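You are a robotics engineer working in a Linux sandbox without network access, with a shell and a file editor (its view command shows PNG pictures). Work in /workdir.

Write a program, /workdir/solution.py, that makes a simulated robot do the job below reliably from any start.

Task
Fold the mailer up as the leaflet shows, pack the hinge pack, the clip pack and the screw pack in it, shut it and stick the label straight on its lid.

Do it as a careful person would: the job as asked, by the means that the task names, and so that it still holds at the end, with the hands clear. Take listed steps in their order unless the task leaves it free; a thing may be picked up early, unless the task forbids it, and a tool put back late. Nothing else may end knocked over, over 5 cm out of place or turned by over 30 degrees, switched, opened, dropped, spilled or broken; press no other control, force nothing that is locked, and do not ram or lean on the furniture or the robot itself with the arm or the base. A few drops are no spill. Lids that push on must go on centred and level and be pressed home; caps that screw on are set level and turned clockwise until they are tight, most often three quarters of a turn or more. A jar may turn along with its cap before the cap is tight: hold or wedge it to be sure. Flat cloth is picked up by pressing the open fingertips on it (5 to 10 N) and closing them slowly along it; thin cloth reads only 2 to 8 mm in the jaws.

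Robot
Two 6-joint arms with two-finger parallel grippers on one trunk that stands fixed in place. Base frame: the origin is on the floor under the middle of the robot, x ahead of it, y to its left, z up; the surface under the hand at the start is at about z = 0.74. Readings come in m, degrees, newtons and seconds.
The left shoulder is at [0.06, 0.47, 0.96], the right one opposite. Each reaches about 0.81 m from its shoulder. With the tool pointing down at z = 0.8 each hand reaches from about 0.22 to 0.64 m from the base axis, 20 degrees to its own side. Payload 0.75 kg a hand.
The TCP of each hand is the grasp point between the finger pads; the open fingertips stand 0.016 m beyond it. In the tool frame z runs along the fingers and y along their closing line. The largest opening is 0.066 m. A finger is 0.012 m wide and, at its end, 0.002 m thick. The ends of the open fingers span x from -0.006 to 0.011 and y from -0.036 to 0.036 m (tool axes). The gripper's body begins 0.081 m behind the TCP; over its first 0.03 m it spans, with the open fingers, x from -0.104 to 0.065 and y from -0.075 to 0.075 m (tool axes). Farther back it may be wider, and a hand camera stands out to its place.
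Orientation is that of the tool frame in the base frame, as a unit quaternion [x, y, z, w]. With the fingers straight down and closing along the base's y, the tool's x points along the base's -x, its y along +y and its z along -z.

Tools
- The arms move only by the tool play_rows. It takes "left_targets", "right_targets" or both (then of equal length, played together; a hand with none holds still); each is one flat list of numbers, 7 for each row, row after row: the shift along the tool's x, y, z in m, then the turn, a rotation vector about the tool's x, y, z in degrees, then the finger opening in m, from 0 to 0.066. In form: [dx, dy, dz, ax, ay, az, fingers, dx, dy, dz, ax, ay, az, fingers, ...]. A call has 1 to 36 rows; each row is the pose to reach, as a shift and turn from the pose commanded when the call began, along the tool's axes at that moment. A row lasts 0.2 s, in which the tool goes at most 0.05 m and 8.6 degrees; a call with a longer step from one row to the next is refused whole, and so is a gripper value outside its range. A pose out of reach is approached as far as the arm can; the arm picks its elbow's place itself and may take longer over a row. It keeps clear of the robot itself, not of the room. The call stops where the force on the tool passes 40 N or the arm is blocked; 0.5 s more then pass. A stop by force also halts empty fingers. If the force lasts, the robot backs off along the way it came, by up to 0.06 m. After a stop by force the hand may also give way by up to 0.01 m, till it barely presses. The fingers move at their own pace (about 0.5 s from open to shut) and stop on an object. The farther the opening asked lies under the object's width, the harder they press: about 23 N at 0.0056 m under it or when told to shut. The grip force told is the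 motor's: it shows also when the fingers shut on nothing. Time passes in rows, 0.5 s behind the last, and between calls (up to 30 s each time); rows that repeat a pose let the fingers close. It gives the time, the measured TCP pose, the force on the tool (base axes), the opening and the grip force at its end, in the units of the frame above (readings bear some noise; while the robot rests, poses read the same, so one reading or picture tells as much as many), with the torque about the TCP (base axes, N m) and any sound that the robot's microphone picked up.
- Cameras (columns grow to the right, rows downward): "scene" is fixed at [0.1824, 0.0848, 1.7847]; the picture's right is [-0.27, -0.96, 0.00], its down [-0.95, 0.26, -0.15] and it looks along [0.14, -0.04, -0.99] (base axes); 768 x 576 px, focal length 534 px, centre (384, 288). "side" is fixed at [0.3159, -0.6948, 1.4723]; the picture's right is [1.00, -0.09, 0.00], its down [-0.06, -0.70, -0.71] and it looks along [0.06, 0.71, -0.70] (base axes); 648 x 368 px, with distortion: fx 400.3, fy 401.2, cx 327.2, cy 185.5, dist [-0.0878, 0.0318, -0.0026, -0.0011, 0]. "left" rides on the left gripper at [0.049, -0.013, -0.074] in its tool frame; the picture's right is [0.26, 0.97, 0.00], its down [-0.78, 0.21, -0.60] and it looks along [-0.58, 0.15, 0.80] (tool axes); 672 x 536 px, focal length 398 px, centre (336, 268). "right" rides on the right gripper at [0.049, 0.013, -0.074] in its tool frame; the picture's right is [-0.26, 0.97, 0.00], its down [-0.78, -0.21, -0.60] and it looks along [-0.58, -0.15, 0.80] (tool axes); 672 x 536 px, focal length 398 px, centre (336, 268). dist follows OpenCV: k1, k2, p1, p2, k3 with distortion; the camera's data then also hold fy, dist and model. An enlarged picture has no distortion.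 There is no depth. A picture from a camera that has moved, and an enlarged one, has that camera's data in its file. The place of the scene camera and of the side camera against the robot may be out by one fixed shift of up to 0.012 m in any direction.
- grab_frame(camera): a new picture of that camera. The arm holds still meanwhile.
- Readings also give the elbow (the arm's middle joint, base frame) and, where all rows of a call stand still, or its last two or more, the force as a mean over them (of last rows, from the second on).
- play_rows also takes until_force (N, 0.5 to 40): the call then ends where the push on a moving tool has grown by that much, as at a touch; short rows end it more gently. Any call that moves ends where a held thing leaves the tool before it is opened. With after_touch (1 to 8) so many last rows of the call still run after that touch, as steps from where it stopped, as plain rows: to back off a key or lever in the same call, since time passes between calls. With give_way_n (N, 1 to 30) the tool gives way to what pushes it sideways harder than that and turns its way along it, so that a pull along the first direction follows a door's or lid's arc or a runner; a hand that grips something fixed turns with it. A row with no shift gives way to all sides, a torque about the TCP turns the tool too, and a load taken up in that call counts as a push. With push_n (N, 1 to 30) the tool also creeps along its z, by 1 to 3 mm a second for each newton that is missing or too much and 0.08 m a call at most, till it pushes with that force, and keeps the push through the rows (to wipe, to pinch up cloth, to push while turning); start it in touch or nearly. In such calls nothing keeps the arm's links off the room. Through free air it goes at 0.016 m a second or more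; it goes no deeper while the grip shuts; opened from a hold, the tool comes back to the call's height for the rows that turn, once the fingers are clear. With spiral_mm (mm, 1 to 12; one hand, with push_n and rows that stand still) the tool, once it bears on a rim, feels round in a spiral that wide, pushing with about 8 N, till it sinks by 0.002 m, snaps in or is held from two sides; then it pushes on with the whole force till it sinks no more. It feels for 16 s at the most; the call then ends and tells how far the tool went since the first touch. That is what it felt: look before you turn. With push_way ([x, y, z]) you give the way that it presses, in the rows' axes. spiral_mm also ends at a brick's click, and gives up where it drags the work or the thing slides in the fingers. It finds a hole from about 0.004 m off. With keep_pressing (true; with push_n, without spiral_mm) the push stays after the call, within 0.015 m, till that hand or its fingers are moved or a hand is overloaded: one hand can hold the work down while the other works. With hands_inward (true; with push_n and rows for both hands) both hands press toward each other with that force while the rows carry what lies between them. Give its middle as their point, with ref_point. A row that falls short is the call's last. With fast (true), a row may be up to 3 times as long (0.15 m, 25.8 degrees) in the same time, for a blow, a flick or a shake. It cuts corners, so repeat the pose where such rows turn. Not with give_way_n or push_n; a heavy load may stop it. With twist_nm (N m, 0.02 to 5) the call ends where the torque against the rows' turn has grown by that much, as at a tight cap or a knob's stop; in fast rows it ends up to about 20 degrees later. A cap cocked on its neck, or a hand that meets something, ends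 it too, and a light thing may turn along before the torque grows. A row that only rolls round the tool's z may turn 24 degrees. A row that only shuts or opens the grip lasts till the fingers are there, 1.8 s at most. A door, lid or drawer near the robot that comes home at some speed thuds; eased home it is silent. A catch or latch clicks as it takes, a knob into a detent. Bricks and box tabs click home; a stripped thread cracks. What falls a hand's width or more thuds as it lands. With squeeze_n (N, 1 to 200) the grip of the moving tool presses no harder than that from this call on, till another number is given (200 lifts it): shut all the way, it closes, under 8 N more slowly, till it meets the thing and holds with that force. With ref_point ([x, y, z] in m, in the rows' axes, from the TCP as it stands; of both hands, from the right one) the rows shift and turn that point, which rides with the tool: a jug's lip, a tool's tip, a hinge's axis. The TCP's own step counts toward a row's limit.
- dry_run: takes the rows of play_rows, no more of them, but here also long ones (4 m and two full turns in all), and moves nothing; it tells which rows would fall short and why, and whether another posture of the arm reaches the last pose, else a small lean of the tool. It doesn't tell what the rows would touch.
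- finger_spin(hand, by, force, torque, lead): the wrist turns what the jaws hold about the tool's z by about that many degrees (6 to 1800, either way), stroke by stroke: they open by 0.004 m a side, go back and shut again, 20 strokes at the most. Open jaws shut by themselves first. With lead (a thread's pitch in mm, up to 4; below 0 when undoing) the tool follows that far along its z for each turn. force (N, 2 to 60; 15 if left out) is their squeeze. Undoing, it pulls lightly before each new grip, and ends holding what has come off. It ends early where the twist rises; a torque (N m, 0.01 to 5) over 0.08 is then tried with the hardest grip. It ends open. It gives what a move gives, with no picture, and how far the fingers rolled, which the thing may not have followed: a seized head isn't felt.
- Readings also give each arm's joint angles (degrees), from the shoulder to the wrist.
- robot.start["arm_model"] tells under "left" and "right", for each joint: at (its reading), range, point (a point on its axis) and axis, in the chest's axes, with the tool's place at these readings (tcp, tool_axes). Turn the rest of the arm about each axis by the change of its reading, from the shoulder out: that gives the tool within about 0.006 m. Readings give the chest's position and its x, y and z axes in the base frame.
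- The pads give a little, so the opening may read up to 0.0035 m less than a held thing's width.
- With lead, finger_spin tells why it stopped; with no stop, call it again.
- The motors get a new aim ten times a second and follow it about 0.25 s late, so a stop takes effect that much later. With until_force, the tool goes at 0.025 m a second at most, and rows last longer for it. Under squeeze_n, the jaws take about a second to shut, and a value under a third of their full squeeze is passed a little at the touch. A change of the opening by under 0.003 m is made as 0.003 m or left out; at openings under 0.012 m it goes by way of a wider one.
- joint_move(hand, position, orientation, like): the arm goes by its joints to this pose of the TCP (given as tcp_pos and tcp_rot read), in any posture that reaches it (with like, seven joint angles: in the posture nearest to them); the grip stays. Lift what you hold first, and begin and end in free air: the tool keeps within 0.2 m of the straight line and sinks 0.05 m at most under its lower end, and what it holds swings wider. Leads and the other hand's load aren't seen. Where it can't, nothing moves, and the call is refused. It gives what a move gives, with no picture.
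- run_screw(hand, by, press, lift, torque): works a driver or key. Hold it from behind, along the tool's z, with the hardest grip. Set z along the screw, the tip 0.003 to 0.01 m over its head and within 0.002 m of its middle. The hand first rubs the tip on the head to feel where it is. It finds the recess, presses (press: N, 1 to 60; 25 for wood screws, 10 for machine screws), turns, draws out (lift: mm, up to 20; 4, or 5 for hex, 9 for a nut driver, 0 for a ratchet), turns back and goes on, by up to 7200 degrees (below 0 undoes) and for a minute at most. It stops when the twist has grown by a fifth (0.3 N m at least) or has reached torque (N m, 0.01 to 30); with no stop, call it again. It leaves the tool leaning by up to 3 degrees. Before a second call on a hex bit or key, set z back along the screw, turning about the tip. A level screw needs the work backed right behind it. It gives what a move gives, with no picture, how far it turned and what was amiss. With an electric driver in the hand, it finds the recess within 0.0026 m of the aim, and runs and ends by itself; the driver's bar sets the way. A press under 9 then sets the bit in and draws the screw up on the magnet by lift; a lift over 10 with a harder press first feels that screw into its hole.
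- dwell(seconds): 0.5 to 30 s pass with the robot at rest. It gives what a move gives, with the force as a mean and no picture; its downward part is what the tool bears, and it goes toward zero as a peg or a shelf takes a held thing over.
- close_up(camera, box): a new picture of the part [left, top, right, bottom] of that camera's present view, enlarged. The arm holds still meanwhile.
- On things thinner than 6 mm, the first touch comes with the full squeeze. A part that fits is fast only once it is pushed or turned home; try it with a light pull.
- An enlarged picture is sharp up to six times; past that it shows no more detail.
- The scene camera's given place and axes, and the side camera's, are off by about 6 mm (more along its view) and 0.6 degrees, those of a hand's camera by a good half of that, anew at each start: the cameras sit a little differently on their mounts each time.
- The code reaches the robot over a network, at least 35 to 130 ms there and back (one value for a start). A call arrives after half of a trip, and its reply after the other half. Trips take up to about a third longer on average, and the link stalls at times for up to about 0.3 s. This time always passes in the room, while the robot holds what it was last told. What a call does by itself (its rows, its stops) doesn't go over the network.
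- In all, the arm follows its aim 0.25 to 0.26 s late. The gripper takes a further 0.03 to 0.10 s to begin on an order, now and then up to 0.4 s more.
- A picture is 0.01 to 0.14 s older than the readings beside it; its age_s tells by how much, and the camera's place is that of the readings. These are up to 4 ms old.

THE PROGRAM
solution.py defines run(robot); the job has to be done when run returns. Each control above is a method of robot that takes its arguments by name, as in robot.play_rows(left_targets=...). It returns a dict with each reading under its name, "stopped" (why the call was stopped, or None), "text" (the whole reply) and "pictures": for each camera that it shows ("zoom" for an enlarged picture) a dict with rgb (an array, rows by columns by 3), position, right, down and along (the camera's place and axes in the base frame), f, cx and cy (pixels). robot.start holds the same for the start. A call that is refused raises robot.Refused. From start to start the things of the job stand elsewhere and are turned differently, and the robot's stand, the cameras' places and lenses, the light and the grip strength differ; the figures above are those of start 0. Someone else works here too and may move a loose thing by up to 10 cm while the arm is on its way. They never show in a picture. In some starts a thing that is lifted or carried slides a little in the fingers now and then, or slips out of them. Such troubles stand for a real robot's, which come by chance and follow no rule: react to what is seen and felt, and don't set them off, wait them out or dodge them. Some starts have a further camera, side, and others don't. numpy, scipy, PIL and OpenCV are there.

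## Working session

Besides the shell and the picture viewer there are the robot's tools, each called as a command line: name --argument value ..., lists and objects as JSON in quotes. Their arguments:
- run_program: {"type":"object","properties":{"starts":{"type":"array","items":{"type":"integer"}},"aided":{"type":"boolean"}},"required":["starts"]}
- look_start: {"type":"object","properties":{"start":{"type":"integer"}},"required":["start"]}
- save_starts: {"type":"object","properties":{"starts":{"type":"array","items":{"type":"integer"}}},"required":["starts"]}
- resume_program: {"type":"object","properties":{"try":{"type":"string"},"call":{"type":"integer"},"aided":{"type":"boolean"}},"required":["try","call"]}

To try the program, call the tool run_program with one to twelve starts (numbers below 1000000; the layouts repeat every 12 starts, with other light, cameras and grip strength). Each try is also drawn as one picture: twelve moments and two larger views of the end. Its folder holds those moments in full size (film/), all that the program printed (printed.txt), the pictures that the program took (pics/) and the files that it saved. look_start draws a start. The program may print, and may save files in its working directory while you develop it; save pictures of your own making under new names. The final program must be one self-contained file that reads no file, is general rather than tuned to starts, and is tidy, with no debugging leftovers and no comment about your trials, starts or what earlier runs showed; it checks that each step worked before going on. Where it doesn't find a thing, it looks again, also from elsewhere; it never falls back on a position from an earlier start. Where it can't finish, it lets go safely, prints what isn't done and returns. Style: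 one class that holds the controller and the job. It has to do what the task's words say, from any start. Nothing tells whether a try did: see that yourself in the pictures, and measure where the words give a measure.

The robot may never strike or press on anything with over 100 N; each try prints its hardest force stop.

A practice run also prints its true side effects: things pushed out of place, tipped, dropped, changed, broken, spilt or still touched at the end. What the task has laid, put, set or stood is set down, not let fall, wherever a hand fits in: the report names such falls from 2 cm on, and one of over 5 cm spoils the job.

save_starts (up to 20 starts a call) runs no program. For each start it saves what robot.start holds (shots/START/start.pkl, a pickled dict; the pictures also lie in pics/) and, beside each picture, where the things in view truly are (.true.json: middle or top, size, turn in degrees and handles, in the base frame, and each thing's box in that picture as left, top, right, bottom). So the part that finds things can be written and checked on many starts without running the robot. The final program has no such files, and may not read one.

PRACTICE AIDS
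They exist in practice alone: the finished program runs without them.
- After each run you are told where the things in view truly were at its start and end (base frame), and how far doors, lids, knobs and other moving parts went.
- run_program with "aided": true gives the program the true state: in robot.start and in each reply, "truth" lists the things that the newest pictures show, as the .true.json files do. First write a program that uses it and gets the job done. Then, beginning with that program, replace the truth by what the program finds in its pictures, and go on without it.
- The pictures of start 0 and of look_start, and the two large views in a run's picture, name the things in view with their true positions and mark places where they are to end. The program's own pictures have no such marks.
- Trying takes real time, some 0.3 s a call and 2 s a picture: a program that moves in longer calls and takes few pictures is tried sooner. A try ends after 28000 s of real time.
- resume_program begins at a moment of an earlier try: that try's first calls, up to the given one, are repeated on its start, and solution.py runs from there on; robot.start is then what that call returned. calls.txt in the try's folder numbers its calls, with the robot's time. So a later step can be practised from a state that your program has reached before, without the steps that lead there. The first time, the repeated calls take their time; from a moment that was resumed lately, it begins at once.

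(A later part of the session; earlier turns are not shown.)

```bash
cd /workdir; cat src/a_head.py
```

```text
"""Fold a roll-end mailer, pack three packs in it, shut it and label it."""
import re
from itertools import product

import cv2
import numpy as np
from scipy.ndimage import map_coordinates
from scipy.optimize import least_squares
from scipy.spatial.transform import Rotation

A = np.array
HANDS = ("left", "right")
SIDE = {"left": -1, "right": 1}     # the end of the mailer (sign of its x) that a hand serves
OTHER = {"left": "right", "right": "left"}

# Lengths are in mm and angles in degrees. The mailer's frame has its origin on the table
# under the middle of the floor, x along the long side and y towards the lid.
TABLE = 740.0
TIP = A([1.5, 0, 16])               # middle of the finger ends, in the tool frame
JOINT_MIN = A([-175, -104, 2, -175, -105, -175.0])
JOINT_MAX = A([175, 70, 178, 175, 126, 175.0])
STIFFNESS = A([43, 265, 227, 10.4, 37, 10.4])   # N m per radian
# How far out an arm may be: its joint zeros, its shoulder, the seat of its fingers and its camera's mount.
ARM_SPREAD = A([1, 0.7, 0.7, 3, 3, 4, 5, 5, 3, 2.5, 2.5, 2.5, 0.4, 0.4, 0.1, 4, 4, 4, 1, 1, 1])
# A finger: half its width and its thickness at the end, and the slopes of its four faces.
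FINGER = (4.92, 2.02, 0.09, 0.425, 0.35, 0.2)
# A hand as boxes, from its fingertips: three stretches of the shut fingers, rail, the two cameras, body.
HAND_BOXES = A([((-10, -9, -20), (8, 9, 0)), ((-20, -20, -50), (14, 20, -20)), ((-30, -36, -97), (20, 36, -50)),
                ((-35, -76, -125), (20, 76, -97)), ((30, -24, -112), (64, 24, -82)), ((-115, -22, -160), (-40, 22, -97)),
                ((-38, -32, -250), (38, 32, -125))])
HAND = np.vstack([np.stack(np.meshgrid(*(np.linspace(a, b, 2 + (b - a) // 20) for a, b in zip(*box))), -1).reshape(-1, 3)
                  for box in HAND_BOXES])
# What stands round the work place: the edge of the robot's stand and the leaflet.
ROOM = A([(180, y, 833) for y in range(-600, 600, 15)]
         + [(615 + 0.45 * z, y, TABLE + z) for y in range(-300, 300, 20) for z in range(0, 260, 20)])
# Azimuth, pitch, roll and place of the right hand for calibration; the left hand mirrors them.
SURVEY = [(230, 80, 0, 160, 140, 70), (200, 50, 0, -40, 100, 110), (110, 60, -120, 180, -20, 150),
          (160, 80, 30, 160, -60, 80), (160, 40, 150, 220, -20, 150), (220, 40, 150, 140, 20, 150),
          (140, 50, 120, -80, 160, 110), (110, 50, 0, 40, 20, 110)]
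UP = A([0, 0, 1.0])
SET = 0.6                           # the share of a fold that a crease keeps when it is held a while
# Where the middle of the mailer's floor is brought: while it is flat, for its left end, for the rest, for the label.
HOME, LEFT_WORK, RIGHT_WORK, LABEL_WORK = A([(338, -15.0), (380, -15), (380, 40), (394, 40)])
# Each pack: its strongest colour and by how much at least, its size, and its place on the mailer's floor.
PACKS = {"hinge pack": (2, 0.28, (70, 42, 17), (46, 6)), "clip pack": (1, 0.2, (70, 36, 17), (-49, 6)),
         "screw pack": (0, 0.45, (55, 36, 17), (-3, 6))}
CUBE = A(list(product((-0.5, 0.5), (-0.5, 0.5), (0, 1))))
PACK_TOP = A(list(product(np.linspace(-0.5, 0.5, 6), np.linspace(-0.5, 0.5, 4), [1])))
# Points round the label with their outward normals; the height of its feeder; its place on the lid.
LABEL_RIM, LABEL_OUT = A([((side * 30, y, 0), (side, 0, 0)) for side in (-1, 1) for y in range(-39, 40, 3)]
                         + [((x, end * 42.5, 0), (0, end, 0)) for end in (-1, 1) for x in range(-27, 28, 3)]).swapaxes(0, 1)
FEEDER_HEIGHT = 75
LABEL_PLACE = A([20, 2, 56.5])


def turn(axis, angle):
    c, s = np.cos(np.radians(angle)), np.sin(np.radians(angle))
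    return A({"x": [[1, 0, 0], [0, c, -s], [0, s, c]], "y": [[c, 0, s], [0, 1, 0], [-s, 0, c]],
              "z": [[c, -s, 0], [s, c, 0], [0, 0, 1]]}[axis])


def rotation(vector):
    return Rotation.from_rotvec(vector, degrees=True).as_matrix()


def rotvec(matrix):
    return Rotation.from_matrix(matrix).as_rotvec(degrees=True)


def norm(v):
    return np.linalg.norm(v, axis=-1)


def unit(v):
    return v / (norm(v)[..., None] + 1e-9)


def wrap(angle, period=360):
    return (angle + period / 2) % period - period / 2


def chain(hand, q):
    """Joint axes, joint points, fingertip place and tool axes for six joint angles."""
    m = SIDE[hand]
    shoulder = A([60, -470.0 * m, 960])
    r0 = turn("z", m * q[0])
    r1 = r0 @ turn("y", q[1])
    r2 = r1 @ turn("y", q[2])
    r3 = r2 @ turn("z", m * q[3])
    tool = r3 @ turn("y", q[4]) @ turn("z", m * q[5])
    elbow = shoulder + r1 @ A([60, 0, 300.0])
    wrist = elbow + 300 * r2[:, 2]
    axes = A([[0, 0, m], r0[:, 1], r0[:, 1], m * r2[:, 2], r3[:, 1], m * tool[:, 2]])
    return axes, A([shoulder, shoulder, elbow, wrist, wrist, wrist]), wrist + tool @ (TIP + [0, 0, 200]), tool


def forward(hand, q):
    return chain(hand, q)[2:]


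def inverse(hand, place, tool, bent=1):
    """The joint angles that put the fingertips there, with the wrist bent down (1) or up (-1), or None."""
    m = SIDE[hand]
    w = place - tool @ (TIP + [0, 0, 200]) - [60, -470.0 * m, 960]
    upper, out = np.hypot(60, 300), np.hypot(w[0], w[1])
    c = (w @ w - upper ** 2 - 300 ** 2) / (600 * upper)
    if abs(c) > 1:
        return None
    bend, kink = np.arccos(c), np.arctan2(60, 300)
    lean = np.arctan2(out, w[2]) - np.arctan2(300 * np.sin(bend), upper + 300 * np.cos(bend))
    q0, q1, q2 = np.degrees([np.arctan2(w[1], w[0]), lean - kink, bend + kink])
    r = (turn("z", q0) @ turn("y", q1 + q2)).T @ tool
    q3, q5 = np.degrees([np.arctan2(bent * r[1, 2], bent * r[0, 2]), np.arctan2(bent * r[2, 1], -bent * r[2, 0])])
    q = A([m * q0, q1, q2, m * q3, bent * np.degrees(np.arccos(np.clip(r[2, 2], -1, 1))), m * q5])
    return q if (q >= JOINT_MIN).all() and (q <= JOINT_MAX).all() else None


def yielding(hand, q, force):
    """Per joint: how far it yields to gravity and to the tool's push, and its friction band."""
    axes, points, tip, tool = chain(hand, q)
    shoulder, elbow, wrist = points[1:4]
    masses = [(1, 0.8, shoulder + 0.7 * (elbow - shoulder)), (2, 0.55, elbow + 0.6 * (wrist - elbow)),
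              (4, 0.15, wrist + 45 * tool[:, 2]), (5, 0.59, wrist + tool @ A([-27, 0, 111]))]
    load = np.zeros(6)
    for last, mass, centre in masses:
        load[:last + 1] += (axes * np.cross(centre - points, [0, 0, -0.00981 * mass])).sum(1)[:last + 1]
    push = (axes * np.cross(tip - points, force / 1000)).sum(1)
    sag = A([0, 0.175, 0.183, 0.35, 0.22, 0]) * load
    band = A([0.27, 0.155, 0.122, 0.17, 0.17, 0.29]) + A([0, 0.091, 0.112, 0, 0, 0]) * abs(load)
    return sag - np.degrees(push / STIFFNESS), band


def pointing(azimuth, pitch, roll=0):
    """Tool axes that point at that azimuth and so far below level; at roll 0 the jaws close level."""
    return turn("z", azimuth) @ turn("y", 90 + pitch) @ turn("z", roll)


def clearance(points, place, tool, opening=0, laden=False):
    """How far a hand in this pose, with a pack in it if it is laden, stays from the nearest of these points."""
    points = (points - place) @ tool
    wider = np.outer([1, 1, 1, 0, 0, 0, 0], [0, opening / 2, 0])
    wider[0] += laden * A([28, 0, 12])
    beyond = np.maximum(HAND_BOXES[:, 0] - wider - points[:, None], points[:, None] - HAND_BOXES[:, 1] - wider)
    return norm(beyond.clip(0)).min()


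def posed(hand, place, azimuth, pitch, roll=0):
    """A place and tool axes given for the right hand, mirrored if it is the left one."""
    m = SIDE[hand]
    return A(place, float) * [m, 1, 1], pointing(90 + m * (azimuth - 90), pitch, m * roll)


# The die-cut blank: half its outline, and the slots in its floor.
HALF = [(0, -98), (6, -99.5), (10, -104), (11.5, -109), (95.5, -109), (95.5, -107.3), (119.5, -105.5),
        (145, -91.5), (145, -60.5), (140.5, -56.5), (98, -56.5), (98, -54), (104, -55.3), (153.3, -55.3),
        (153.3, -51.8), (160.5, -51.5), (212.7, -48.5), (212.7, -39), (215.7, -36.5), (215.7, -20),
        (212.7, -17.5), (212.7, 17.5), (215.7, 20), (215.7, 36.5), (212.7, 39), (212.7, 48.5), (160.5, 51.5),
        (153.3, 51.8), (153.3, 55.3), (104, 55.3), (98, 54), (98, 56.5), (140.5, 56.5), (145, 60.5), (145, 91.5),
        (119.5, 105.5), (95.5, 107.3), (95.5, 109), (87.5, 109), (87.5, 111), (99, 114), (108, 120.5),
        (116.5, 130), (126, 143), (132.7, 155), (132.7, 190.5), (87.5, 206), (87.5, 213), (82, 213), (82, 238),
        (80.5, 246), (75.5, 253.5), (68.5, 258.5), (60, 260.5), (0, 260.5)]
OUTLINE = A(HALF + [(-x, y) for x, y in HALF[-2:0:-1]])
SLOTS = [A([(x - 2.2, y - 11), (x - 2.2, y + 11), (x + 2.2, y + 11), (x + 2.2, y - 11)])
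         for x in (-91.3, 91.3) for y in (-28, 28)]


# The panels of the right half: parent, a point of the crease, the way outward from it, and the outline.
SHAPES = {
    "floor": (None, (0, 0), (0, 0), [(98, -54), (98, 54)]),
    "front": ("floor", (0, -54), (0, -1), [(0, -98), (6, -99.5), (11.5, -109), (95.5, -109), (95.5, -54)]),
    "back": ("floor", (0, 54), (0, 1), [(95.5, 54), (95.5, 109)]),
    "lid": ("back", (0, 109), (0, 1), [(87.5, 109), (87.5, 213)]),
    "tuck": ("lid", (0, 213), (0, 1), [(82, 213), (82, 238), (80.5, 246), (75.5, 253.5), (68.5, 258.5), (60, 260.5)]),
    "front ear": ("front", (95.5, 0), (1, 0), [(95.5, -107.3), (119.5, -105.5), (145, -91.5), (145, -60.5),
                                               (140.5, -56.5), (95.5, -56.5)]),
    "back ear": ("back", (95.5, 0), (1, 0), [(95.5, 56.5), (140.5, 56.5), (145, 60.5), (145, 91.5), (119.5, 105.5),
                                             (95.5, 107.3)]),
    "wing": ("lid", (87.5, 0), (1, 0), [(87.5, 111), (99, 114), (108, 120.5), (116.5, 130), (126, 143), (132.7, 155),
                                        (132.7, 190.5), (87.5, 206)]),
    "outer": ("floor", (98, 0), (1, 0), [(98, -55), (153.3, -55.3), (153.3, 55.3), (98, 55)]),
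    "top": ("outer", (153.3, 0), (1, 0), [(153.3, -51.8), (160.3, -51.5), (160.3, 51.5), (153.3, 51.8)]),
    "inner": ("top", (160.3, 0), (1, 0), [(160.3, -51.5), (212.7, -48.5), (212.7, 48.5), (160.3, 51.5)]),
}


def flat_panels():
    """Each panel's parent, hinge point, way outward and outline; side panels go by (name, side)."""
    found = {}
    for name, (parent, point, outward, outline) in SHAPES.items():
        for side in ((-1, 1) if outward[0] else (0,)):
            key, flip = ((name, side), [side, 1]) if side else (name, [1, 1])
            shape = A(outline) * flip if side else np.vstack([outline, A(outline)[::-1] * [-1, 1]])
            found[key] = (parent if parent in found else (parent, side), np.r_[A(point) * flip, 1.5], A(outward) * flip, shape)
    return found


PANELS = flat_panels()
# The cut edges of each panel, as pairs of points in the middle of the card's thickness.
CUTS = {key: A([[(*a, 1.5), (*b, 1.5)] for a, b in zip(shape, np.roll(shape, -1, 0))
                if norm(b - a) > 4 and cv2.pointPolygonTest(OUTLINE.astype(np.float32), tuple((a + b) / 2), True) < 1.5]).reshape(-1, 2, 3)
        for key, (*_, shape) in PANELS.items()}


def dots(shape, pitch):
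    """Points that cover a polygon."""
    low, high = shape.min(0), shape.max(0)
    grid = product(*(np.linspace(a, b, 2 + int((b - a) / pitch)) for a, b in zip(low, high)))
    return A([*shape, *(p for p in grid if cv2.pointPolygonTest(shape.astype(np.float32), p, True) > -1)])


DOTS = {key: dots(shape, 12) for key, (*_, shape) in PANELS.items()}
# Points round each panel: the panel's number, the place on the flat blank and the way along the rim.
RIM_PANEL, RIM, RIM_ALONG = map(A, zip(*(
    (k, [*point, 1.5], [*unit(b - a), 0]) for k, (*_, shape) in enumerate(PANELS.values())
    for a, b in zip(shape, np.roll(shape, -1, 0)) for point in np.linspace(a, b, 1 + round(norm(b - a) / 5))[1:-1])))


# How the outer wall, top and inner wall of a side may stand, from flat to locked.
SIDE_STATES = [(0, 0, 0), (0, 0, 25), (0, 20, 10), (20, 30, 10), (35, 38, 15), (50, 38, 10), (50, 42, 20), (50, 46, 40),
               (50, 46, 65), (65, 50, 20), (65, 50, 60), (90, 90, 90)]


# How lid and tuck flap may stand once the flap is creased, from upright to shut.
LID_STATES = [{"lid": lid, "tuck": 64 if lid < 66 else 88} for lid in range(0, 91, 3)]


def side_folds(side, angles):
    return {(name, side): float(angle) for name, angle in zip(("outer", "top", "inner"), angles)}


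def panels(folds):
    """Axes, shift and flat outline of each panel for these crease angles."""
    found = {}
    for key, (parent, hinge, outward, shape) in PANELS.items():
        axes, shift = found.get(parent, (np.eye(3), np.zeros(3)))[:2]
        fold = turn("y", -outward[0] * folds.get(key, 0)) if outward[0] else turn("x", outward[1] * folds.get(key, 0))
        found[key] = (axes @ fold, shift + axes @ (hinge - fold @ hinge), shape)
    return found


def spot(folds, panel, x, y, z=1.5):
    """Where a point of the flat blank comes to lie."""
    axes, shift, _ = panels(folds)[panel]
    return axes @ [x, y, z] + shift


# Strokes of the right hand that fold a panel; the left hand mirrors them. Each row: the crease's angle; the
# point that the finger touches, as on the flat blank; azimuth, pitch and roll of the hand; its opening; its push.
PAGE = [(0, 104, 180, 9.7, 180, 36, 90, 66, 0), (10, 104.5, 179, 16, 173, 24, 72, 66, 0.8),
        (20, 105, 178, 18.5, 171, 16, 60, 66, 1.1), (50, 105, 178, 18.5, 172, 16, 35, 66, 1.1),
        (90, 105, 178, 18.5, 168, 16, 10, 66, 1.1)]
BACK = [(40, 80, 185, 3, 187, 8, 45, 0, 1), (70, 80, 185, 5, 200, 10, 30, 0, 1), (90, 80, 185, 5, 205, 15, 20, 0, 1),
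        (130, 80, 185, 6, 203, 35, 0, 0, 1), (170, 80, 185, 7, 198, 55, 0, 0, 1)]
BACK_LOW = [(70, 70, 122, -3, 207, 27, 40, 0, 1.7), (95, 70, 122, -2.5, 217, 33, 40, 0, 1.7),
            (125, 70, 122, -2, 226, 36, 40, 0, 1.7), (152, 70, 122, -1.5, 226, 38, 40, 0, 1.9)]
FRONT = [(20, -25, -97, -14.5, 135, 76, 135, 66, 2.3), (50, -25, -92, -7, 135, 76, 135, 66, 2.3),
         (75, -25, -91, 0, 135, 76, 135, 66, 2.8), (90, -25, -92, 0, 132, 72, 126, 66, 3.2),
         (125, -25, -93, 0, 130, 64, 112, 66, 3.2), (160, -25, -94, 0, 130, 62, 106, 66, 3.4)]
EARS = {"front ear": [(0, 133, -81, -3, 178, 42, 120, 0, 0.9), (45, 133, -81, -2.5, 170, 41, 120, 0, 0.9),
                      (90, 133, -81, -2.5, 169, 40, 112, 0, 0.9), (120, 133, -81, -2.5, 175, 41, 100, 0, 0.9),
                      (150, 133, -81, -2.5, 184, 42, 110, 0, 0.9)],
        "back ear": [(0, 133, 81, -3, 202, 47, 100, 0, 0.9), (45, 133, 81, -2.5, 188, 40, 100, 0, 0.9),
                     (90, 133, 81, -2.5, 172, 39, 80, 0, 0.9), (150, 133, 81, -2.5, 157, 39, 80, 0, 0.9)]}
WING = [(0, 121, 148, -3, 208, 22, -90, 0, 2.1), (30, 121, 148, -2.5, 200, 22, -90, 0, 2.1),
        (90, 121, 148, -2.5, 180, 22, -90, 0, 1.8), (145, 121, 149, -2.5, 160, 22, -90, 0, 1.5),
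        (170, 121, 150, -2.5, 149, 22, -90, 0, 1.4)]
NUDGE = {"back": BACK_LOW, "front": [(0, 76, -100, -3, 90, 75, 0, 0, 0.6)]}
# Strokes that fold a side, in the plane across its creases. Each row: x and z of the finger that works; pitch
# and opening of the hand; the push along x and z. RAISE works with the lower finger and the others with the upper
# one. ROLL is led into by ROLL_HIGH, or by ROLL_LOW if the inner wall has been turned over before.
RAISE = [(218, 45, 80, 66, 0, 0), (218, 4, 80, 66, 0, 0), (203, 3, 80, 66, -1.2, 0), (196, 17, 80, 66, -1.5, 0.3),
         (186, 30, 80, 66, -1.5, 0.3), (162, 56, 78, 66, -1.2, 0.1), (131, 70, 72, 56, -1.2, 0),
         (102, 72, 69, 50, -1.8, 0), (85, 71, 69, 48, -2.6, -0.5), (66, 68, 69, 40, -1.3, -1.3), (59, 60, 69, 36, -0.6, -1.6),
         (57, 52, 69, 36, -0.3, -1.7)]
ROLL_HIGH = [(152, 100, 69, 46, 0, 0), (140, 67, 69, 46, 0, 0), (128, 67, 69, 46, -0.5, 0), (105, 72, 69, 46, -1.2, -0.3),
             (80, 69, 69, 46, -1.2, -0.8)]
ROLL_LOW = [(100, 120, 69, 66, 0, 0), (78, 64, 69, 66, 0, 0), (60, 65, 69, 66, -1.5, 0), (44, 68, 69, 66, -2.5, 0)]
ROLL = [(56, 65, 69, 46, -2.5, -1), (63, 57, 76, 37, -2.5, -2.5), (69, 51, 82, 30, -2.5, -4),
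        (70, 44, 86, 29, -2, -4), (70, 30, 88, 29, -1.5, -4), (70, 12, 89, 29, -0.5, -4), (71, 12, 89, 28, 0, 0)]
PINCH = [(x, 12, 89, opening, 0, 0) for x, opening in ((78, 21), (83, 16), (87, 12), (89, 9), (89, 6))]
# The stroke that shuts the lid, with the far finger on the lid and the near one on the tuck flap. Each row: the
# lid's angle; y of the far finger, as on the flat blank; pitch and opening of the hand; the push along y and z.
TIP_LID = [(-7, 198, 97, 66, 0, 0), (15, 198, 97, 66, -1.3, -0.4), (40, 198, 97, 66, -1, -1.2), (60, 198, 95, 66, -0.7, -2),
           (78, 198, 90, 66, -0.3, -2.5)]
STRADDLE = [(60, 198, 95, 66, -0.3, -0.6), (38, 200, 99, 66, 0, 0), (32, 184, 103, 66, 0, 0), (46, 176, 102, 66, -0.2, -0.3)]
PRESS_LID = [(74, 176, 66, 41, 0.3, -6), (79, 176, 80, 41, 0, -7), (82, 176, 82, 58, 0, -5), (90, 176, 82, 58, 0, -14)]


def blank_edges():
    """Points on the blank's plain edges, their outward normals, and which of them belong to slots."""
    points, normals, slot = [], [], []
    for k, polygon in enumerate([OUTLINE] + SLOTS):
        for a, b in zip(polygon, np.roll(polygon, -1, 0)):
            length, (x, y) = norm(b - a), abs(a + b) / 2
            if length < 8 or x > 214 or (97 < x < 146 and 53 < y < 58):
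                continue
            t = (b - a) / length
            for u in np.linspace(2, length - 2, max(2, int(length / 4))):
                points.append([*(a + t * u), 3])
                normals.append([t[1], -t[0], 0])
                slot.append(k > 0)
    return A(points), A(normals), A(slot)


EDGE, EDGE_OUT, EDGE_SLOT = blank_edges()


class View:
    """A picture with its pinhole camera: axes (right, down, along as columns) and place."""

    def __init__(self, picture):
        self.rgb, self.hand = picture["rgb"], None
        self.f, self.centre = picture["f"], A([picture["cx"], picture["cy"]])
        u, _, v = np.linalg.svd(np.c_[picture["right"], picture["down"], picture["along"]])
        self.axes, self.place = u @ v, 1000 * A(picture["position"], float)
        self.soft = cv2.GaussianBlur(self.rgb.astype(np.float32), (0, 0), 0.7)

    def pixel(self, points):
        q = (points - self.place) @ self.axes
        return self.centre + self.f * q[..., :2] / np.maximum(q[..., 2:], 1.0)

    def point(self, pixels, height):
        """Where the rays through these pixels meet a level plane."""
        ray = np.concatenate([(pixels - self.centre) / self.f, np.ones_like(pixels[..., :1])], -1) @ self.axes.T
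        return self.place + ray * (height - self.place[2]) / ray[..., 2:]

    def holds(self, pixels, margin=4):
        return ((pixels > margin) & (pixels < A(self.rgb.shape[1::-1]) - margin)).all(-1)

    def edges(self, image, points, along, outward, reach, hidden=None, ridge=False):
        """Seeks the sharpest fall of `image` across each edge point, or its ridge, within `reach` pixels.

        Gives the pixels found, the edge normals in the picture and the size of the fall."""
        at = self.pixel(points)
        t = self.pixel(points + along) - at
        n = np.c_[t[:, 1], -t[:, 0]] / (norm(t)[:, None] + 1e-9)
        n *= np.sign(((self.pixel(points + outward) - at) * n).sum(1))[:, None]
        steps = np.arange(-reach - 2, reach + 2.01, 0.5)
        where = (at[:, None] + n[:, None] * steps[:, None] - 0.5).transpose(2, 0, 1)[::-1]
        value = map_coordinates(image, where, order=1, mode="nearest")
        fall, steps = value[:, 2:-2] if ridge else value[:, :-4] - value[:, 4:], steps[2:-2]
        if hidden is not None:
            fall *= map_coordinates(hidden, where, order=0, mode="nearest")[:, 2:-2] == 0
        j = np.argmax(fall[:, 1:-1] * (1 - 0.3 * (steps[1:-1] / (reach + 1)) ** 2), 1) + 1
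        before, peak, after = (fall[np.arange(len(j)), j + k] for k in (-1, 0, 1))
        shift = steps[j] + 0.5 * np.clip((before - after) / (2 * (before - 2 * peak + after) - 1e-9), -1, 1)
        return at + n * shift[:, None], n, peak * (self.holds(at) & (abs(shift) < reach))


class Trouble(Exception):
    """A step could not be done."""
```

```bash
cd /workdir; cat src/b_ctl.py src/c_see.py
```

```text
class Job:
    # ------------------------------------------------------------------ the arms
    def __init__(self, robot):
        self.robot, self.now = robot, robot.start
        self.table = TABLE
        self.origin, self.yaw = A([350, 0, TABLE]), -90.0       # the mailer's frame
        self.zero = {h: np.zeros(6) for h in HANDS}             # true less read joint angles
        self.mount = {h: np.zeros(6) for h in HANDS}            # true less told place of a hand camera
        self.scene_fix = np.zeros(6)
        self.shift = {h: np.zeros(3) for h in HANDS}            # true less told place of a shoulder
        self.wrist = {h: np.zeros(6) for h in HANDS}            # true less told seat of the fingers
        self.folds = dict.fromkeys(list(PANELS)[1:], 0.0)       # the angle of each crease
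        self.room = ROOM                                        # points on other things, in the base frame
        self.grip, self.bent = {h: 66.0 for h in HANDS}, {h: 1 for h in HANDS}
        self.sent, self.goal, self.way, self.trim, self.push = {}, {}, {}, {}, {}
        self.clicks = 0                                         # how many the microphone has picked up
        self.locked = set()                                     # sides whose tabs have clicked
        self.packs = {}                                         # each pack's foot, yaw and size as last seen
        self.adrift = set()                                     # hands whose command is not exactly known
        for h in HANDS:
            self.push[h] = np.zeros(3)
            self.rest(h)
        self.scene = View(robot.start["pictures"]["scene"])

    def call(self, name, **arguments):
        try:
            reply = getattr(self.robot, name)(**arguments)
        except self.robot.Refused as refusal:
            raise Trouble(str(refusal)) from None
        if "left_tcp_pos" in reply:
            self.now = reply
        self.clicks += sum(heard.count("click") for heard in re.findall("heard:.*", reply["text"]))
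        return reply

    def reading(self, h):
        tool = Rotation.from_quat(self.now[h + "_tcp_rot"]).as_matrix()
        return 1000 * A(self.now[h + "_tcp_pos"]) + tool @ TIP, tool

    def joints(self, h):
        """The joint angles as read, refined by the finer reading of the tool's pose."""
        coarse = np.delete(A(self.now[h + "_joint angles"], float), 2)
        fine = inverse(h, *self.reading(h), np.copysign(1, coarse[4]))
        return fine if fine is not None and abs(fine - coarse).max() < 1 else coarse

    def opening(self, h):
        return 1000 * self.now[h + "_opening"]

    def stopped(self, h):
        """After a stop the robot commands the pose that it measured; an arm that rests on nothing has sagged since."""
        q = self.joints(h)
        self.sent[h] = forward(h, q - (self.push[h][2] > -10) * yielding(h, q, np.zeros(3))[0])
        self.adrift.add(h)

    def rest(self, h):
        """Takes the arm's present pose as its aim."""
        self.stopped(h)
        self.goal[h], self.way[h], self.trim[h], self.push[h] = self.joints(h), np.zeros(6), np.zeros(6), np.zeros(3)

    def anchor(self, h):
        """Rows are relative; in free air, this gives the hand the command that it is thought to have."""
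        place, tool = self.sent[h]
        self.call("joint_move", hand=h, position=((place - tool @ TIP) / 1000).tolist(),
                  orientation=Rotation.from_matrix(tool).as_quat().tolist(), like=np.insert(self.goal[h], 2, 0).tolist())
        self.adrift.discard(h)

    def rebend(self, h, bent):
        """Bends a wrist down (1) or up (-1), high over its own side of the table."""
        if self.bent[h] != bent:
            place = self.local([440, -330 * SIDE[h], self.table + 220])
            tools = {1: pointing(25 * SIDE[h] - self.yaw, 78), -1: pointing(10 * SIDE[h] - self.yaw, 28, 90 * SIDE[h])}
            self.fly(**{h: (place, tools[-bent])})
            self.bent[h] = bent
            q = self.goal[h] = self.solve(h, place, tools[bent])
            self.sent[h] = forward(h, q - yielding(h, q, np.zeros(3))[0])
            self.anchor(h)

    def world(self, place):
        return self.origin + A(place, float) @ turn("z", self.yaw).T

    def local(self, place):
        return (A(place, float) - self.origin) @ turn("z", self.yaw)

    def true_pose(self, h, q):
        place, tool = forward(h, q + self.zero[h])
        return place + self.shift[h] + tool @ self.wrist[h][:3], tool @ rotation(self.wrist[h][3:])

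    def pose_at(self, h, q):
        place, tool = self.true_pose(h, q)
        return self.local(place), turn("z", -self.yaw) @ tool

    def pose(self, h):
        """Where the fingertips truly are, in the mailer's frame."""
        return self.pose_at(h, self.joints(h))

    def aim(self, h):
        return self.pose_at(h, self.goal[h])

    def lag(self, h):
        return self.pose(h)[0] - self.aim(h)[0]

    def solve(self, h, place, tool):
        tool = turn("z", self.yaw) @ tool @ rotation(-self.wrist[h][3:])
        q = inverse(h, self.world(place) - self.shift[h] - tool @ self.wrist[h][:3], tool, self.bent[h])
        return None if q is None else q - self.zero[h]

    def reach(self, h, place, tool):
        """Joint angles for a pose; at the end of the arm's reach the tool leans a little, away from the shoulder."""
        lean = unit(np.cross(tool[:, 2], place - self.local([60, -470 * SIDE[h], 960])))
        for angle in np.arange(0, 12, 0.5):
            q = self.solve(h, place, rotation(angle * lean) @ tool)
            if q is not None:
                return q
        raise Trouble(f"the {h} hand cannot reach {np.round(self.world(place))}")

    def easy(self, h, place, tool):
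        """Whether a pose lies well within reach, with the wrist bent enough to be steered."""
        q = self.solve(h, place, tool)
        return q is not None and q[2] > 34 and abs(q[4]) > 24

    def path(self, h, stops, step=30, swing=6.5):
        """Rows (joints, opening, push) through stops of (place, tool axes, opening, push); None keeps one."""
        rows = []
        last = [*self.aim(h), self.grip[h], self.push[h]]
        for stop in stops:
            stop = list(stop) + [None] * 4
            new = [a if b is None else A(b, float) for a, b in zip(last, stop)]
            spin = rotvec(last[1].T @ new[1])
            n = int(np.ceil(max(1, norm(new[0] - last[0]) / step, norm(spin) / swing, norm(new[3] - last[3]) / 4) - 1e-3))
            for u in np.arange(1, n + 1) / n:
                q = self.reach(h, last[0] + u * (new[0] - last[0]), last[1] @ rotation(u * spin))
                rows.append((q, float(new[2]), last[3] + u * (new[3] - last[3])))
            last = new
        return rows

    @staticmethod
    def sweep(h, q0, q1):
        """Joint angles, row by row, of a quick move through free air."""
        places, tools = zip(*(forward(h, q) for q in np.linspace(q0, q1, 11)))
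        pace = max(norm(np.diff(places, axis=0)).max() / 72,
                   max(norm(rotvec(a.T @ b)) for a, b in zip(tools, tools[1:])) / 17)
        n = int(np.ceil(10 * pace)) + 1
        return [q0 + u * (q1 - q0) for u in (np.r_[0.5, np.arange(1.5, n - 1), n - 1] / (n - 1) if n > 1 else [1])]

    def obstacles(self, h, but=None):
        """Points on all that a hand has to keep clear of, but for the pack of that name."""
        card = np.vstack([DOTS[key] @ axes[:, :2].T + shift + 1.5 * axes[:, 2]
                          for key, (axes, shift, _) in panels(self.folds).items()])
        place, tool = self.aim(OTHER[h])
        return np.vstack([card[card[:, 2] > 6], place + HAND @ tool.T, self.local(self.room)]
                         + [self.local(self.pack_top(name)) for name in self.packs if name != but])

    def route(self, h, place, tool, grip=None, load=None):
        """Rows that take the arm by its joints to a pose, with a detour where the direct way is not clear."""
        grip = self.grip[h] if grip is None else grip
        start, goal, points = self.goal[h], self.reach(h, place, tool), self.obstacles(h, load)
        width = max(grip, self.grip[h], self.opening(h))

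        def near(q):
            place, tool = self.pose_at(h, q)
            ways = [(0, 0, 70), (0, -50, 90), (90 * SIDE[h], -30, 60), -90 * tool[:, 2], (0, -40, 170), (120 * SIDE[h], -60, 150)]
            ways = [(0, 0, 30), (70 * SIDE[h], 0, 10), (90 * SIDE[h], -60, 20), (0, -70, 20), *ways[:2]] if load else ways
            return [q] + [v for v in (self.solve(h, place + way, tool) for way in ways) if v is not None]

        def risk(q0, q1):
            count = 2 + int(abs(q1 - q0).max() / 3)
            poses = [self.pose_at(h, q) for q in np.linspace(q0, q1, count)[1:-1]]
            return sum(max(0, 22 - min(clearance(points, *pose, width, bool(load)), pose[0][2] + 5)) ** 2 / 20
                       for pose in poses) + abs(q1 - q0).max() / 30

        legs = [(start, goal)]
        if risk(start, goal) > abs(goal - start).max() / 30 + 3:
            outs, ins = ([(risk(q, v), v) for v in near(q)] for q in (start, goal))
            (_, out), (_, into) = min(product(outs, ins), key=lambda p: p[0][0] + p[1][0] + risk(p[0][1], p[1][1]))
            legs = [(a, b) for a, b in ((start, out), (out, into), (into, goal)) if a is not b]
        rows = [q for a, b in legs for q in [*self.sweep(h, a, b), b]][:-1]
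        return [(q, grip, np.zeros(3)) for q in rows]

    def play(self, plans, ways=None, resume=6, **options):
        """Plays rows for one hand or both, with each joint's sag and friction made up for."""
        count = max(map(len, plans.values()))
        for first in range(0, count, 36):
            targets = {}
            for h, plan in plans.items():
                origin, axes = self.sent[h]
                origin, targets[h + "_targets"] = origin - axes @ TIP, []
                for k in range(first, min(first + 36, count)):
                    q, self.grip[h], self.push[h] = plan[min(k, len(plan) - 1)]
                    self.way[h] = ways[h] if ways else np.clip(self.way[h] + (q - self.goal[h]) / 0.1, -1, 1)
                    self.goal[h] = q
                    sag, band = yielding(h, q, turn("z", self.yaw) @ self.push[h])
                    place, tool = self.sent[h] = forward(h, q - sag + band * self.way[h] + self.trim[h])
                    shift = (place - tool @ TIP - origin) @ axes / 1000
                    targets[h + "_targets"] += [*map(float, shift), *map(float, rotvec(axes.T @ tool)),
                                                float(np.clip(self.grip[h] / 1000, 0, 0.066))]
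            reply = self.call("play_rows", **targets, **options)
            if "held thing" in (reply["stopped"] or "") and resume:
                # Card that yields between the fingers is taken for a thing that slips: go on from there.
                done = first + int(re.search(r"row (\d+)", reply["stopped"])[1]) - 1
                for h in HANDS:
                    self.stopped(h)
                rest = {h: plans.get(h, [])[done:] or [(self.goal[h], self.grip[h], self.push[h])] for h in HANDS}
                return self.play(rest, resume=resume - 1, **options)
            astray = any(norm(self.lag(h)) > 35 + 5 * norm(self.push[h][:2]) for h in plans)
            if reply["stopped"] or "out of reach" in reply["text"] or astray:
                for h in HANDS if reply["stopped"] else plans:
                    self.rest(h)
                raise Trouble(reply["stopped"] or "a hand fell short of its way")

    def go(self, h, *stops, step=30, swing=6.5, **options):
        """Takes a hand through stops. If the other holds the mailer down, it takes up the sideways push."""
        plans, other = {h: self.path(h, stops, step, swing)}, OTHER[h]
        if self.push[other][2] < -10:
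            plans[other] = [(self.goal[other], self.grip[other], self.push[other] + 0.8 * (self.push[h] - push) * [1, 1, 0])
                            for *_, push in plans[h]]
        self.play(plans, **options)

    def fly(self, **poses):
        """Takes hands through free air to (place, tool axes[, opening])."""
        for h in poses:
            self.trim[h] = np.zeros(6)
        self.play({h: self.route(h, *pose) for h, pose in poses.items()}, fast=True)
        for h in self.adrift & set(poses):
            self.anchor(h)

    def settle(self, *hands, within=0.8, tries=4):
        """Trims the command of hands in free air till they stand where they should."""
        for _ in range(tries):
            plans, ways = {}, {}
            for h in (h for h in hands if norm(self.lag(h)) > within):
                if norm(self.lag(h)) > 18:
                    raise Trouble(f"something is in the {h} hand's way")
                error = self.goal[h] - self.joints(h)
                error *= abs(error) > [0.04, 0.04, 0.05, 0.1, 0.1, 0.3]
                back = (error != 0) & (error * self.way[h] <= 0)
                self.trim[h] = self.trim[h] + np.clip(np.where(back, 0.5, 1) * error, -1, 1)
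                plans[h], ways[h] = [(self.goal[h], self.grip[h], self.push[h])], np.where(back, np.sign(error), self.way[h])
            if not plans:
                break
            self.play(plans, ways)

    def park(self, *hands):
        """Takes hands up and aside, out of the scene camera's way."""
        for h in hands:
            self.rebend(h, 1)
        self.fly(**{h: (self.local([300, -400 * SIDE[h], self.table + 230]),
                        pointing(55 * SIDE[h] - self.yaw, 75)) for h in hands})

    def let_go(self):
        """Takes all pushes off and draws the hands back from the work, the one that holds it down last."""
        for h in sorted(HANDS, key=lambda h: -self.push[h][2]):
            place, tool = self.aim(h)
            ways = (-65 * tool[:, 2] + 10 * UP, 65 * UP, 30 * UP) if place[2] < 170 else ()
            for way in ways:
                try:
                    self.go(h, (None, None, None, 0 * UP), (None, None, min(66, self.opening(h) + 10)), (None,),
                            (place + way,), step=12)
                    break
                except Trouble:
                    place = self.aim(h)[0]

    # ------------------------------------------------------------------ seeing the folded mailer
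    def placed(self, state):
        """Axes, shift and flat outline of each panel in the base frame."""
        frame, origin = turn("z", state["yaw"]), A([state["x"], state["y"], self.table])
        return {key: (frame @ axes, origin + frame @ shift, shape) for key, (axes, shift, shape) in panels(state).items()}

    def sketch(self, view, state):
        """The mailer as a view from above would show it: 1 on its faces and 2 on cut edges that face up."""
        image, parts = np.zeros(view.rgb.shape[:2], np.uint8), []
        for key, (axes, shift, shape) in self.placed(state).items():
            face = shape @ axes[:, :2].T + shift
            cuts = CUTS[key] @ axes.T + shift
            along = cuts[:, 1] - cuts[:, 0]
            upward = np.cross(along, axes[:, 2]) / norm(along)[:, None]
            upward *= np.sign(((cuts[:, 0] - face.mean(0)) * upward).sum(1))[:, None]
            parts.append((face[:, 2].max(), [face, face + 3 * axes[:, 2]], cuts[upward[:, 2] > 0.6]))
        for _, faces, cuts in sorted(parts, key=lambda part: part[0]):
            for face in np.round(16 * view.pixel(A(faces)) - 8).astype(np.int32):
                cv2.fillPoly(image, [face], 1, shift=4)
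            cv2.polylines(image, np.round(16 * view.pixel(cuts) - 8).astype(np.int32), False, 2, 2, shift=4)
        return image

    def hidden(self, view):
        """The part of a view that the arms hide."""
        if view.hand:
            return self.finger_mask(view, 7)
        mask = np.zeros(view.rgb.shape[:2], np.uint8)
        for h in HANDS:
            q = self.joints(h)
            (place, tool), links = self.true_pose(h, q), chain(h, q + self.zero[h])[1][1:4]
            wider = np.outer([1, 1, 1, 0, 0, 0, 0], [0, self.opening(h) / 2, 0]) + 5
            parts = [place + A(list(product(*zip(low - more, high + more)))) @ tool.T for (low, high), more in zip(HAND_BOXES, wider)]
            parts += [(ends[:, None] + 110 * (CUBE - UP / 2)).reshape(-1, 3) for ends in (links[:2], links[1:])]
            for part in parts:
                cv2.fillConvexPoly(mask, cv2.convexHull(view.pixel(part).clip(-9999, 9999).astype(np.int32)), 1)
        return mask

    def evidence(self, view):
        """Per pixel, what speaks for a face of the card, what for the dashes of a cut edge, and what is hidden."""
        red, blue, hidden = view.soft[..., 0], view.soft[..., 2], self.hidden(view)
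        ground = view.point(np.moveaxis(np.indices(red.shape)[::-1], 0, -1).astype(float), self.table)
        warmth = (red - blue) / (red + blue + 10)
        rough = (self.cardness(view.soft) > 0.5) & ((abs(ground[..., :2] - [400, 0]) < [250, 480]).all(-1) | bool(view.hand))
        if rough.mean() < 0.003:
            raise Trouble("the mailer is not to be seen")
        card, table = np.median(warmth[rough]), np.median(warmth[~rough])
        face = np.clip(((warmth - table) / (card - table) - 0.68) / 0.3, -0.5, 0.5) * rough - 0.5 * ~rough
        grey = view.soft.mean(2)
        dashes = np.sqrt(cv2.cornerMinEigenVal(grey, 5).clip(0)) / (cv2.blur(grey, (7, 7)) + 25)
        return face * (hidden == 0), cv2.GaussianBlur(dashes, (0, 0), 1.2) * rough / 0.012, hidden

    def refine(self, view, evidence, state, expected, spread):
        """Draws the mailer's outline and cut edges onto those in the view; also gives the share of its outline found."""
        (_, dashes, hidden), keys = evidence, list(state)

        def rim(values, offset=0):
            axes, shift, _ = zip(*self.placed(dict(zip(keys, values))).values())
            axes, shift = A(axes)[RIM_PANEL], A(shift)[RIM_PANEL]
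            return (axes @ (RIM + offset * UP)[..., None])[..., 0] + shift, (axes @ RIM_ALONG[..., None])[..., 0], axes[..., 2]

        def misfit(values):
            error = ((view.pixel(rim(values, offset)[0]) - at) * normal).sum(1)[good]
            return np.r_[np.arcsinh(error / leeway) / 2, (values - [expected[k] for k in keys]) / [spread[k] for k in keys]]

        values = A([state[key] for key in keys])
        for reach in (9, 5, 3):
            image, (points, along, thick) = self.sketch(view, dict(zip(keys, values))), rim(values)
            across = unit(np.cross(along, points - view.place))
            drawn = [map_coordinates(image, view.pixel(points + k * across).T[::-1] - 0.5, order=0) for k in (-2.8, 0, 2.8)]
            shown = map_coordinates(hidden, view.pixel(points).T[::-1] - 0.5, order=0) == 0
            outward = across * np.where(drawn[2] == 0, 1, -1)[:, None]
            cut, outline = drawn[1] == 2, (drawn[0] == 0) != (drawn[2] == 0)
            offset = (~cut * 1.5 * np.sign((thick * outward).sum(1)))[:, None]
            edge = view.edges(view.soft[..., 0] - view.soft[..., 2], rim(values, offset)[0], along, outward, reach)
            ridge = view.edges(dashes, points, along, outward, reach, ridge=True)
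            at, normal, leeway = np.where(cut[:, None], ridge[0], edge[0]), edge[1], reach / 4
            good = np.where(cut, ridge[2] > 1.5, outline & (edge[2] > 8)) & shown
            values = least_squares(misfit, values, max_nfev=5).x
        return dict(zip(keys, values)), (edge[2] > 8)[outline & shown].sum() / ((outline & shown).sum() + 1)

    def fit(self, view, doubtful=()):
        """Fits the mailer's frame and creases to a view and tells how well; the doubtful creases may be at any angle."""
        evidence = face, dashes, hidden = self.evidence(view)
        cut = (np.maximum(face, 0) + np.minimum(dashes, 2.5) - 0.8) * (hidden == 0)
        area, creases = (norm(self.origin - view.place) / view.f) ** 2, self.folds
        state = expected = {"x": self.origin[0], "y": self.origin[1], "yaw": self.yaw, **creases}
        spread = {**dict.fromkeys(creases, 1.5), "front": 6, "back": 6, "x": 30, "y": 30, "yaw": 30}
        choices = {key: [side_folds(key[1], angles) for angles in SIDE_STATES] if key[0] == "outer"
                   else LID_STATES if key == "lid"
                   else [{key: a} for a in np.arange(-30 if key[0] in EARS else 0, 120, 2.0)] for key in doubtful}
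        spread.update({key: 30 for choice in choices.values() for key in choice[0]})
        if self.locked:             # a rolled side holds the walls upright
            spread.update(front=1.5, back=3)
            choices.update(front=[], back=[])

        def score(state):
            image = self.sketch(view, state)
            strain = sum(4 * abs(state[key] - angle) / spread[key] for key, angle in creases.items())
            return area * (face[image == 1].sum() + cut[image == 2].sum()) - strain

        for step in (8, 4, 4, 2):
            for key in (key for key in state if spread[key] > 2):
                changes = [{key: state[key] + way * step / (1 + (key == "yaw"))} for way in (0, -1, 1)]
                state = max(({**state, **change} for change in changes + choices.get(key, []) * (step > 2)), key=score)
        expected = {key: state[key] if spread[key] > 6 else value for key, value in expected.items()}
        state, share = self.refine(view, evidence, state, expected, spread)
        self.origin, self.yaw = A([state.pop("x"), state.pop("y"), self.table]), state.pop("yaw")
        self.folds = {key: state[key] if spread[key] > 2 else angle for key, angle in creases.items()}
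        return share

    def seek_mailer(self, about):
        """Finds the mailer, as far as it is folded, anywhere on the table and within a quarter turn of that yaw."""
        view = self.scene_view()
        face = self.evidence(view)[0]
        card = cv2.morphologyEx((face > 0).astype(np.uint8), cv2.MORPH_CLOSE, np.ones((5, 5), np.uint8))
        _, _, sizes, middles = cv2.connectedComponentsWithStats(card)
        seen, found = view.point(middles[1 + sizes[1:, 4].argmax()], self.table + 30), []
        for yaw in np.arange(-90, 90, 5.0) + about:
            state = {"x": seen[0], "y": seen[1], "yaw": yaw, **self.folds}
            drawn = view.point(np.argwhere(self.sketch(view, state)).mean(0)[::-1], self.table + 30)
            state["x"], state["y"] = (2 * seen - drawn)[:2]
            gain = face[self.sketch(view, state) > 0].sum() * (1 - abs(yaw - about) / 1200)
            found.append((gain, state["x"], state["y"], wrap(yaw)))
        _, x, y, self.yaw = max(found)
        self.origin = A([x, y, self.table])

    def look(self, *doubtful):
        """Takes the hands away and measures the mailer anew; seeks it if it is not where it was."""
        self.park(*HANDS)
        folds, yaw, results = self.folds, self.yaw, []
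        for about, more in ((None, ()), (yaw, ()), (yaw, ("front", "back")), (yaw + 180, ())):
            self.folds = folds
            if about is not None:
                self.seek_mailer(about)
            view = self.scene_view(self.world([0, 40, 30]), 600)
            results.append((self.fit(view, (*doubtful, *more)), self.origin, self.yaw, self.folds))
            if results[-1][0] > 0.75:
                break
        share, self.origin, self.yaw, self.folds = max(results, key=lambda result: result[0])
        if share < 0.6:
            raise Trouble("the mailer is not as it should be")

    def check_place(self):
        """Makes sure, past the hands, that the mailer still lies where it was."""
        known = origin, yaw, _ = self.origin, self.yaw, self.folds
        share = self.fit(self.scene_view(self.world([0, 40, 30]), 600))
        moved = share < 0.5 or norm(self.origin - origin) > 7 or abs(self.yaw - yaw) > 4
        self.origin, self.yaw, self.folds = known
        if moved:
            raise Trouble("the mailer has been moved")

    def view_room(self):
        """Notes the post bin and the label feeder as things to keep clear of."""
        view, inside = self.scene_view(), True
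        for height in (35, 90):
            colours, grid = self.plan_view(view, self.table + height, 14)
            red, green, blue = np.moveaxis(colours, -1, 0)
            inside = inside & (green - blue > 0.55 * (green + 15)) & (red > 0.95 * green) & (grid[..., 0] > 520)
        rim = grid[cv2.morphologyEx(inside.astype(np.uint8), cv2.MORPH_OPEN, np.ones((2, 2), np.uint8)) > 0]
        x, y, _, yaw = self.seek_label(view)[:4]
        feeder = A(list(product(range(-60, 61, 15), range(-20, 101, 15), [FEEDER_HEIGHT]))) @ turn("z", yaw).T
        self.room = np.vstack([ROOM, feeder + [x, y, self.table]]
                              + [np.c_[rim, np.full(len(rim), self.table + height)] for height in (35, 90)])
```

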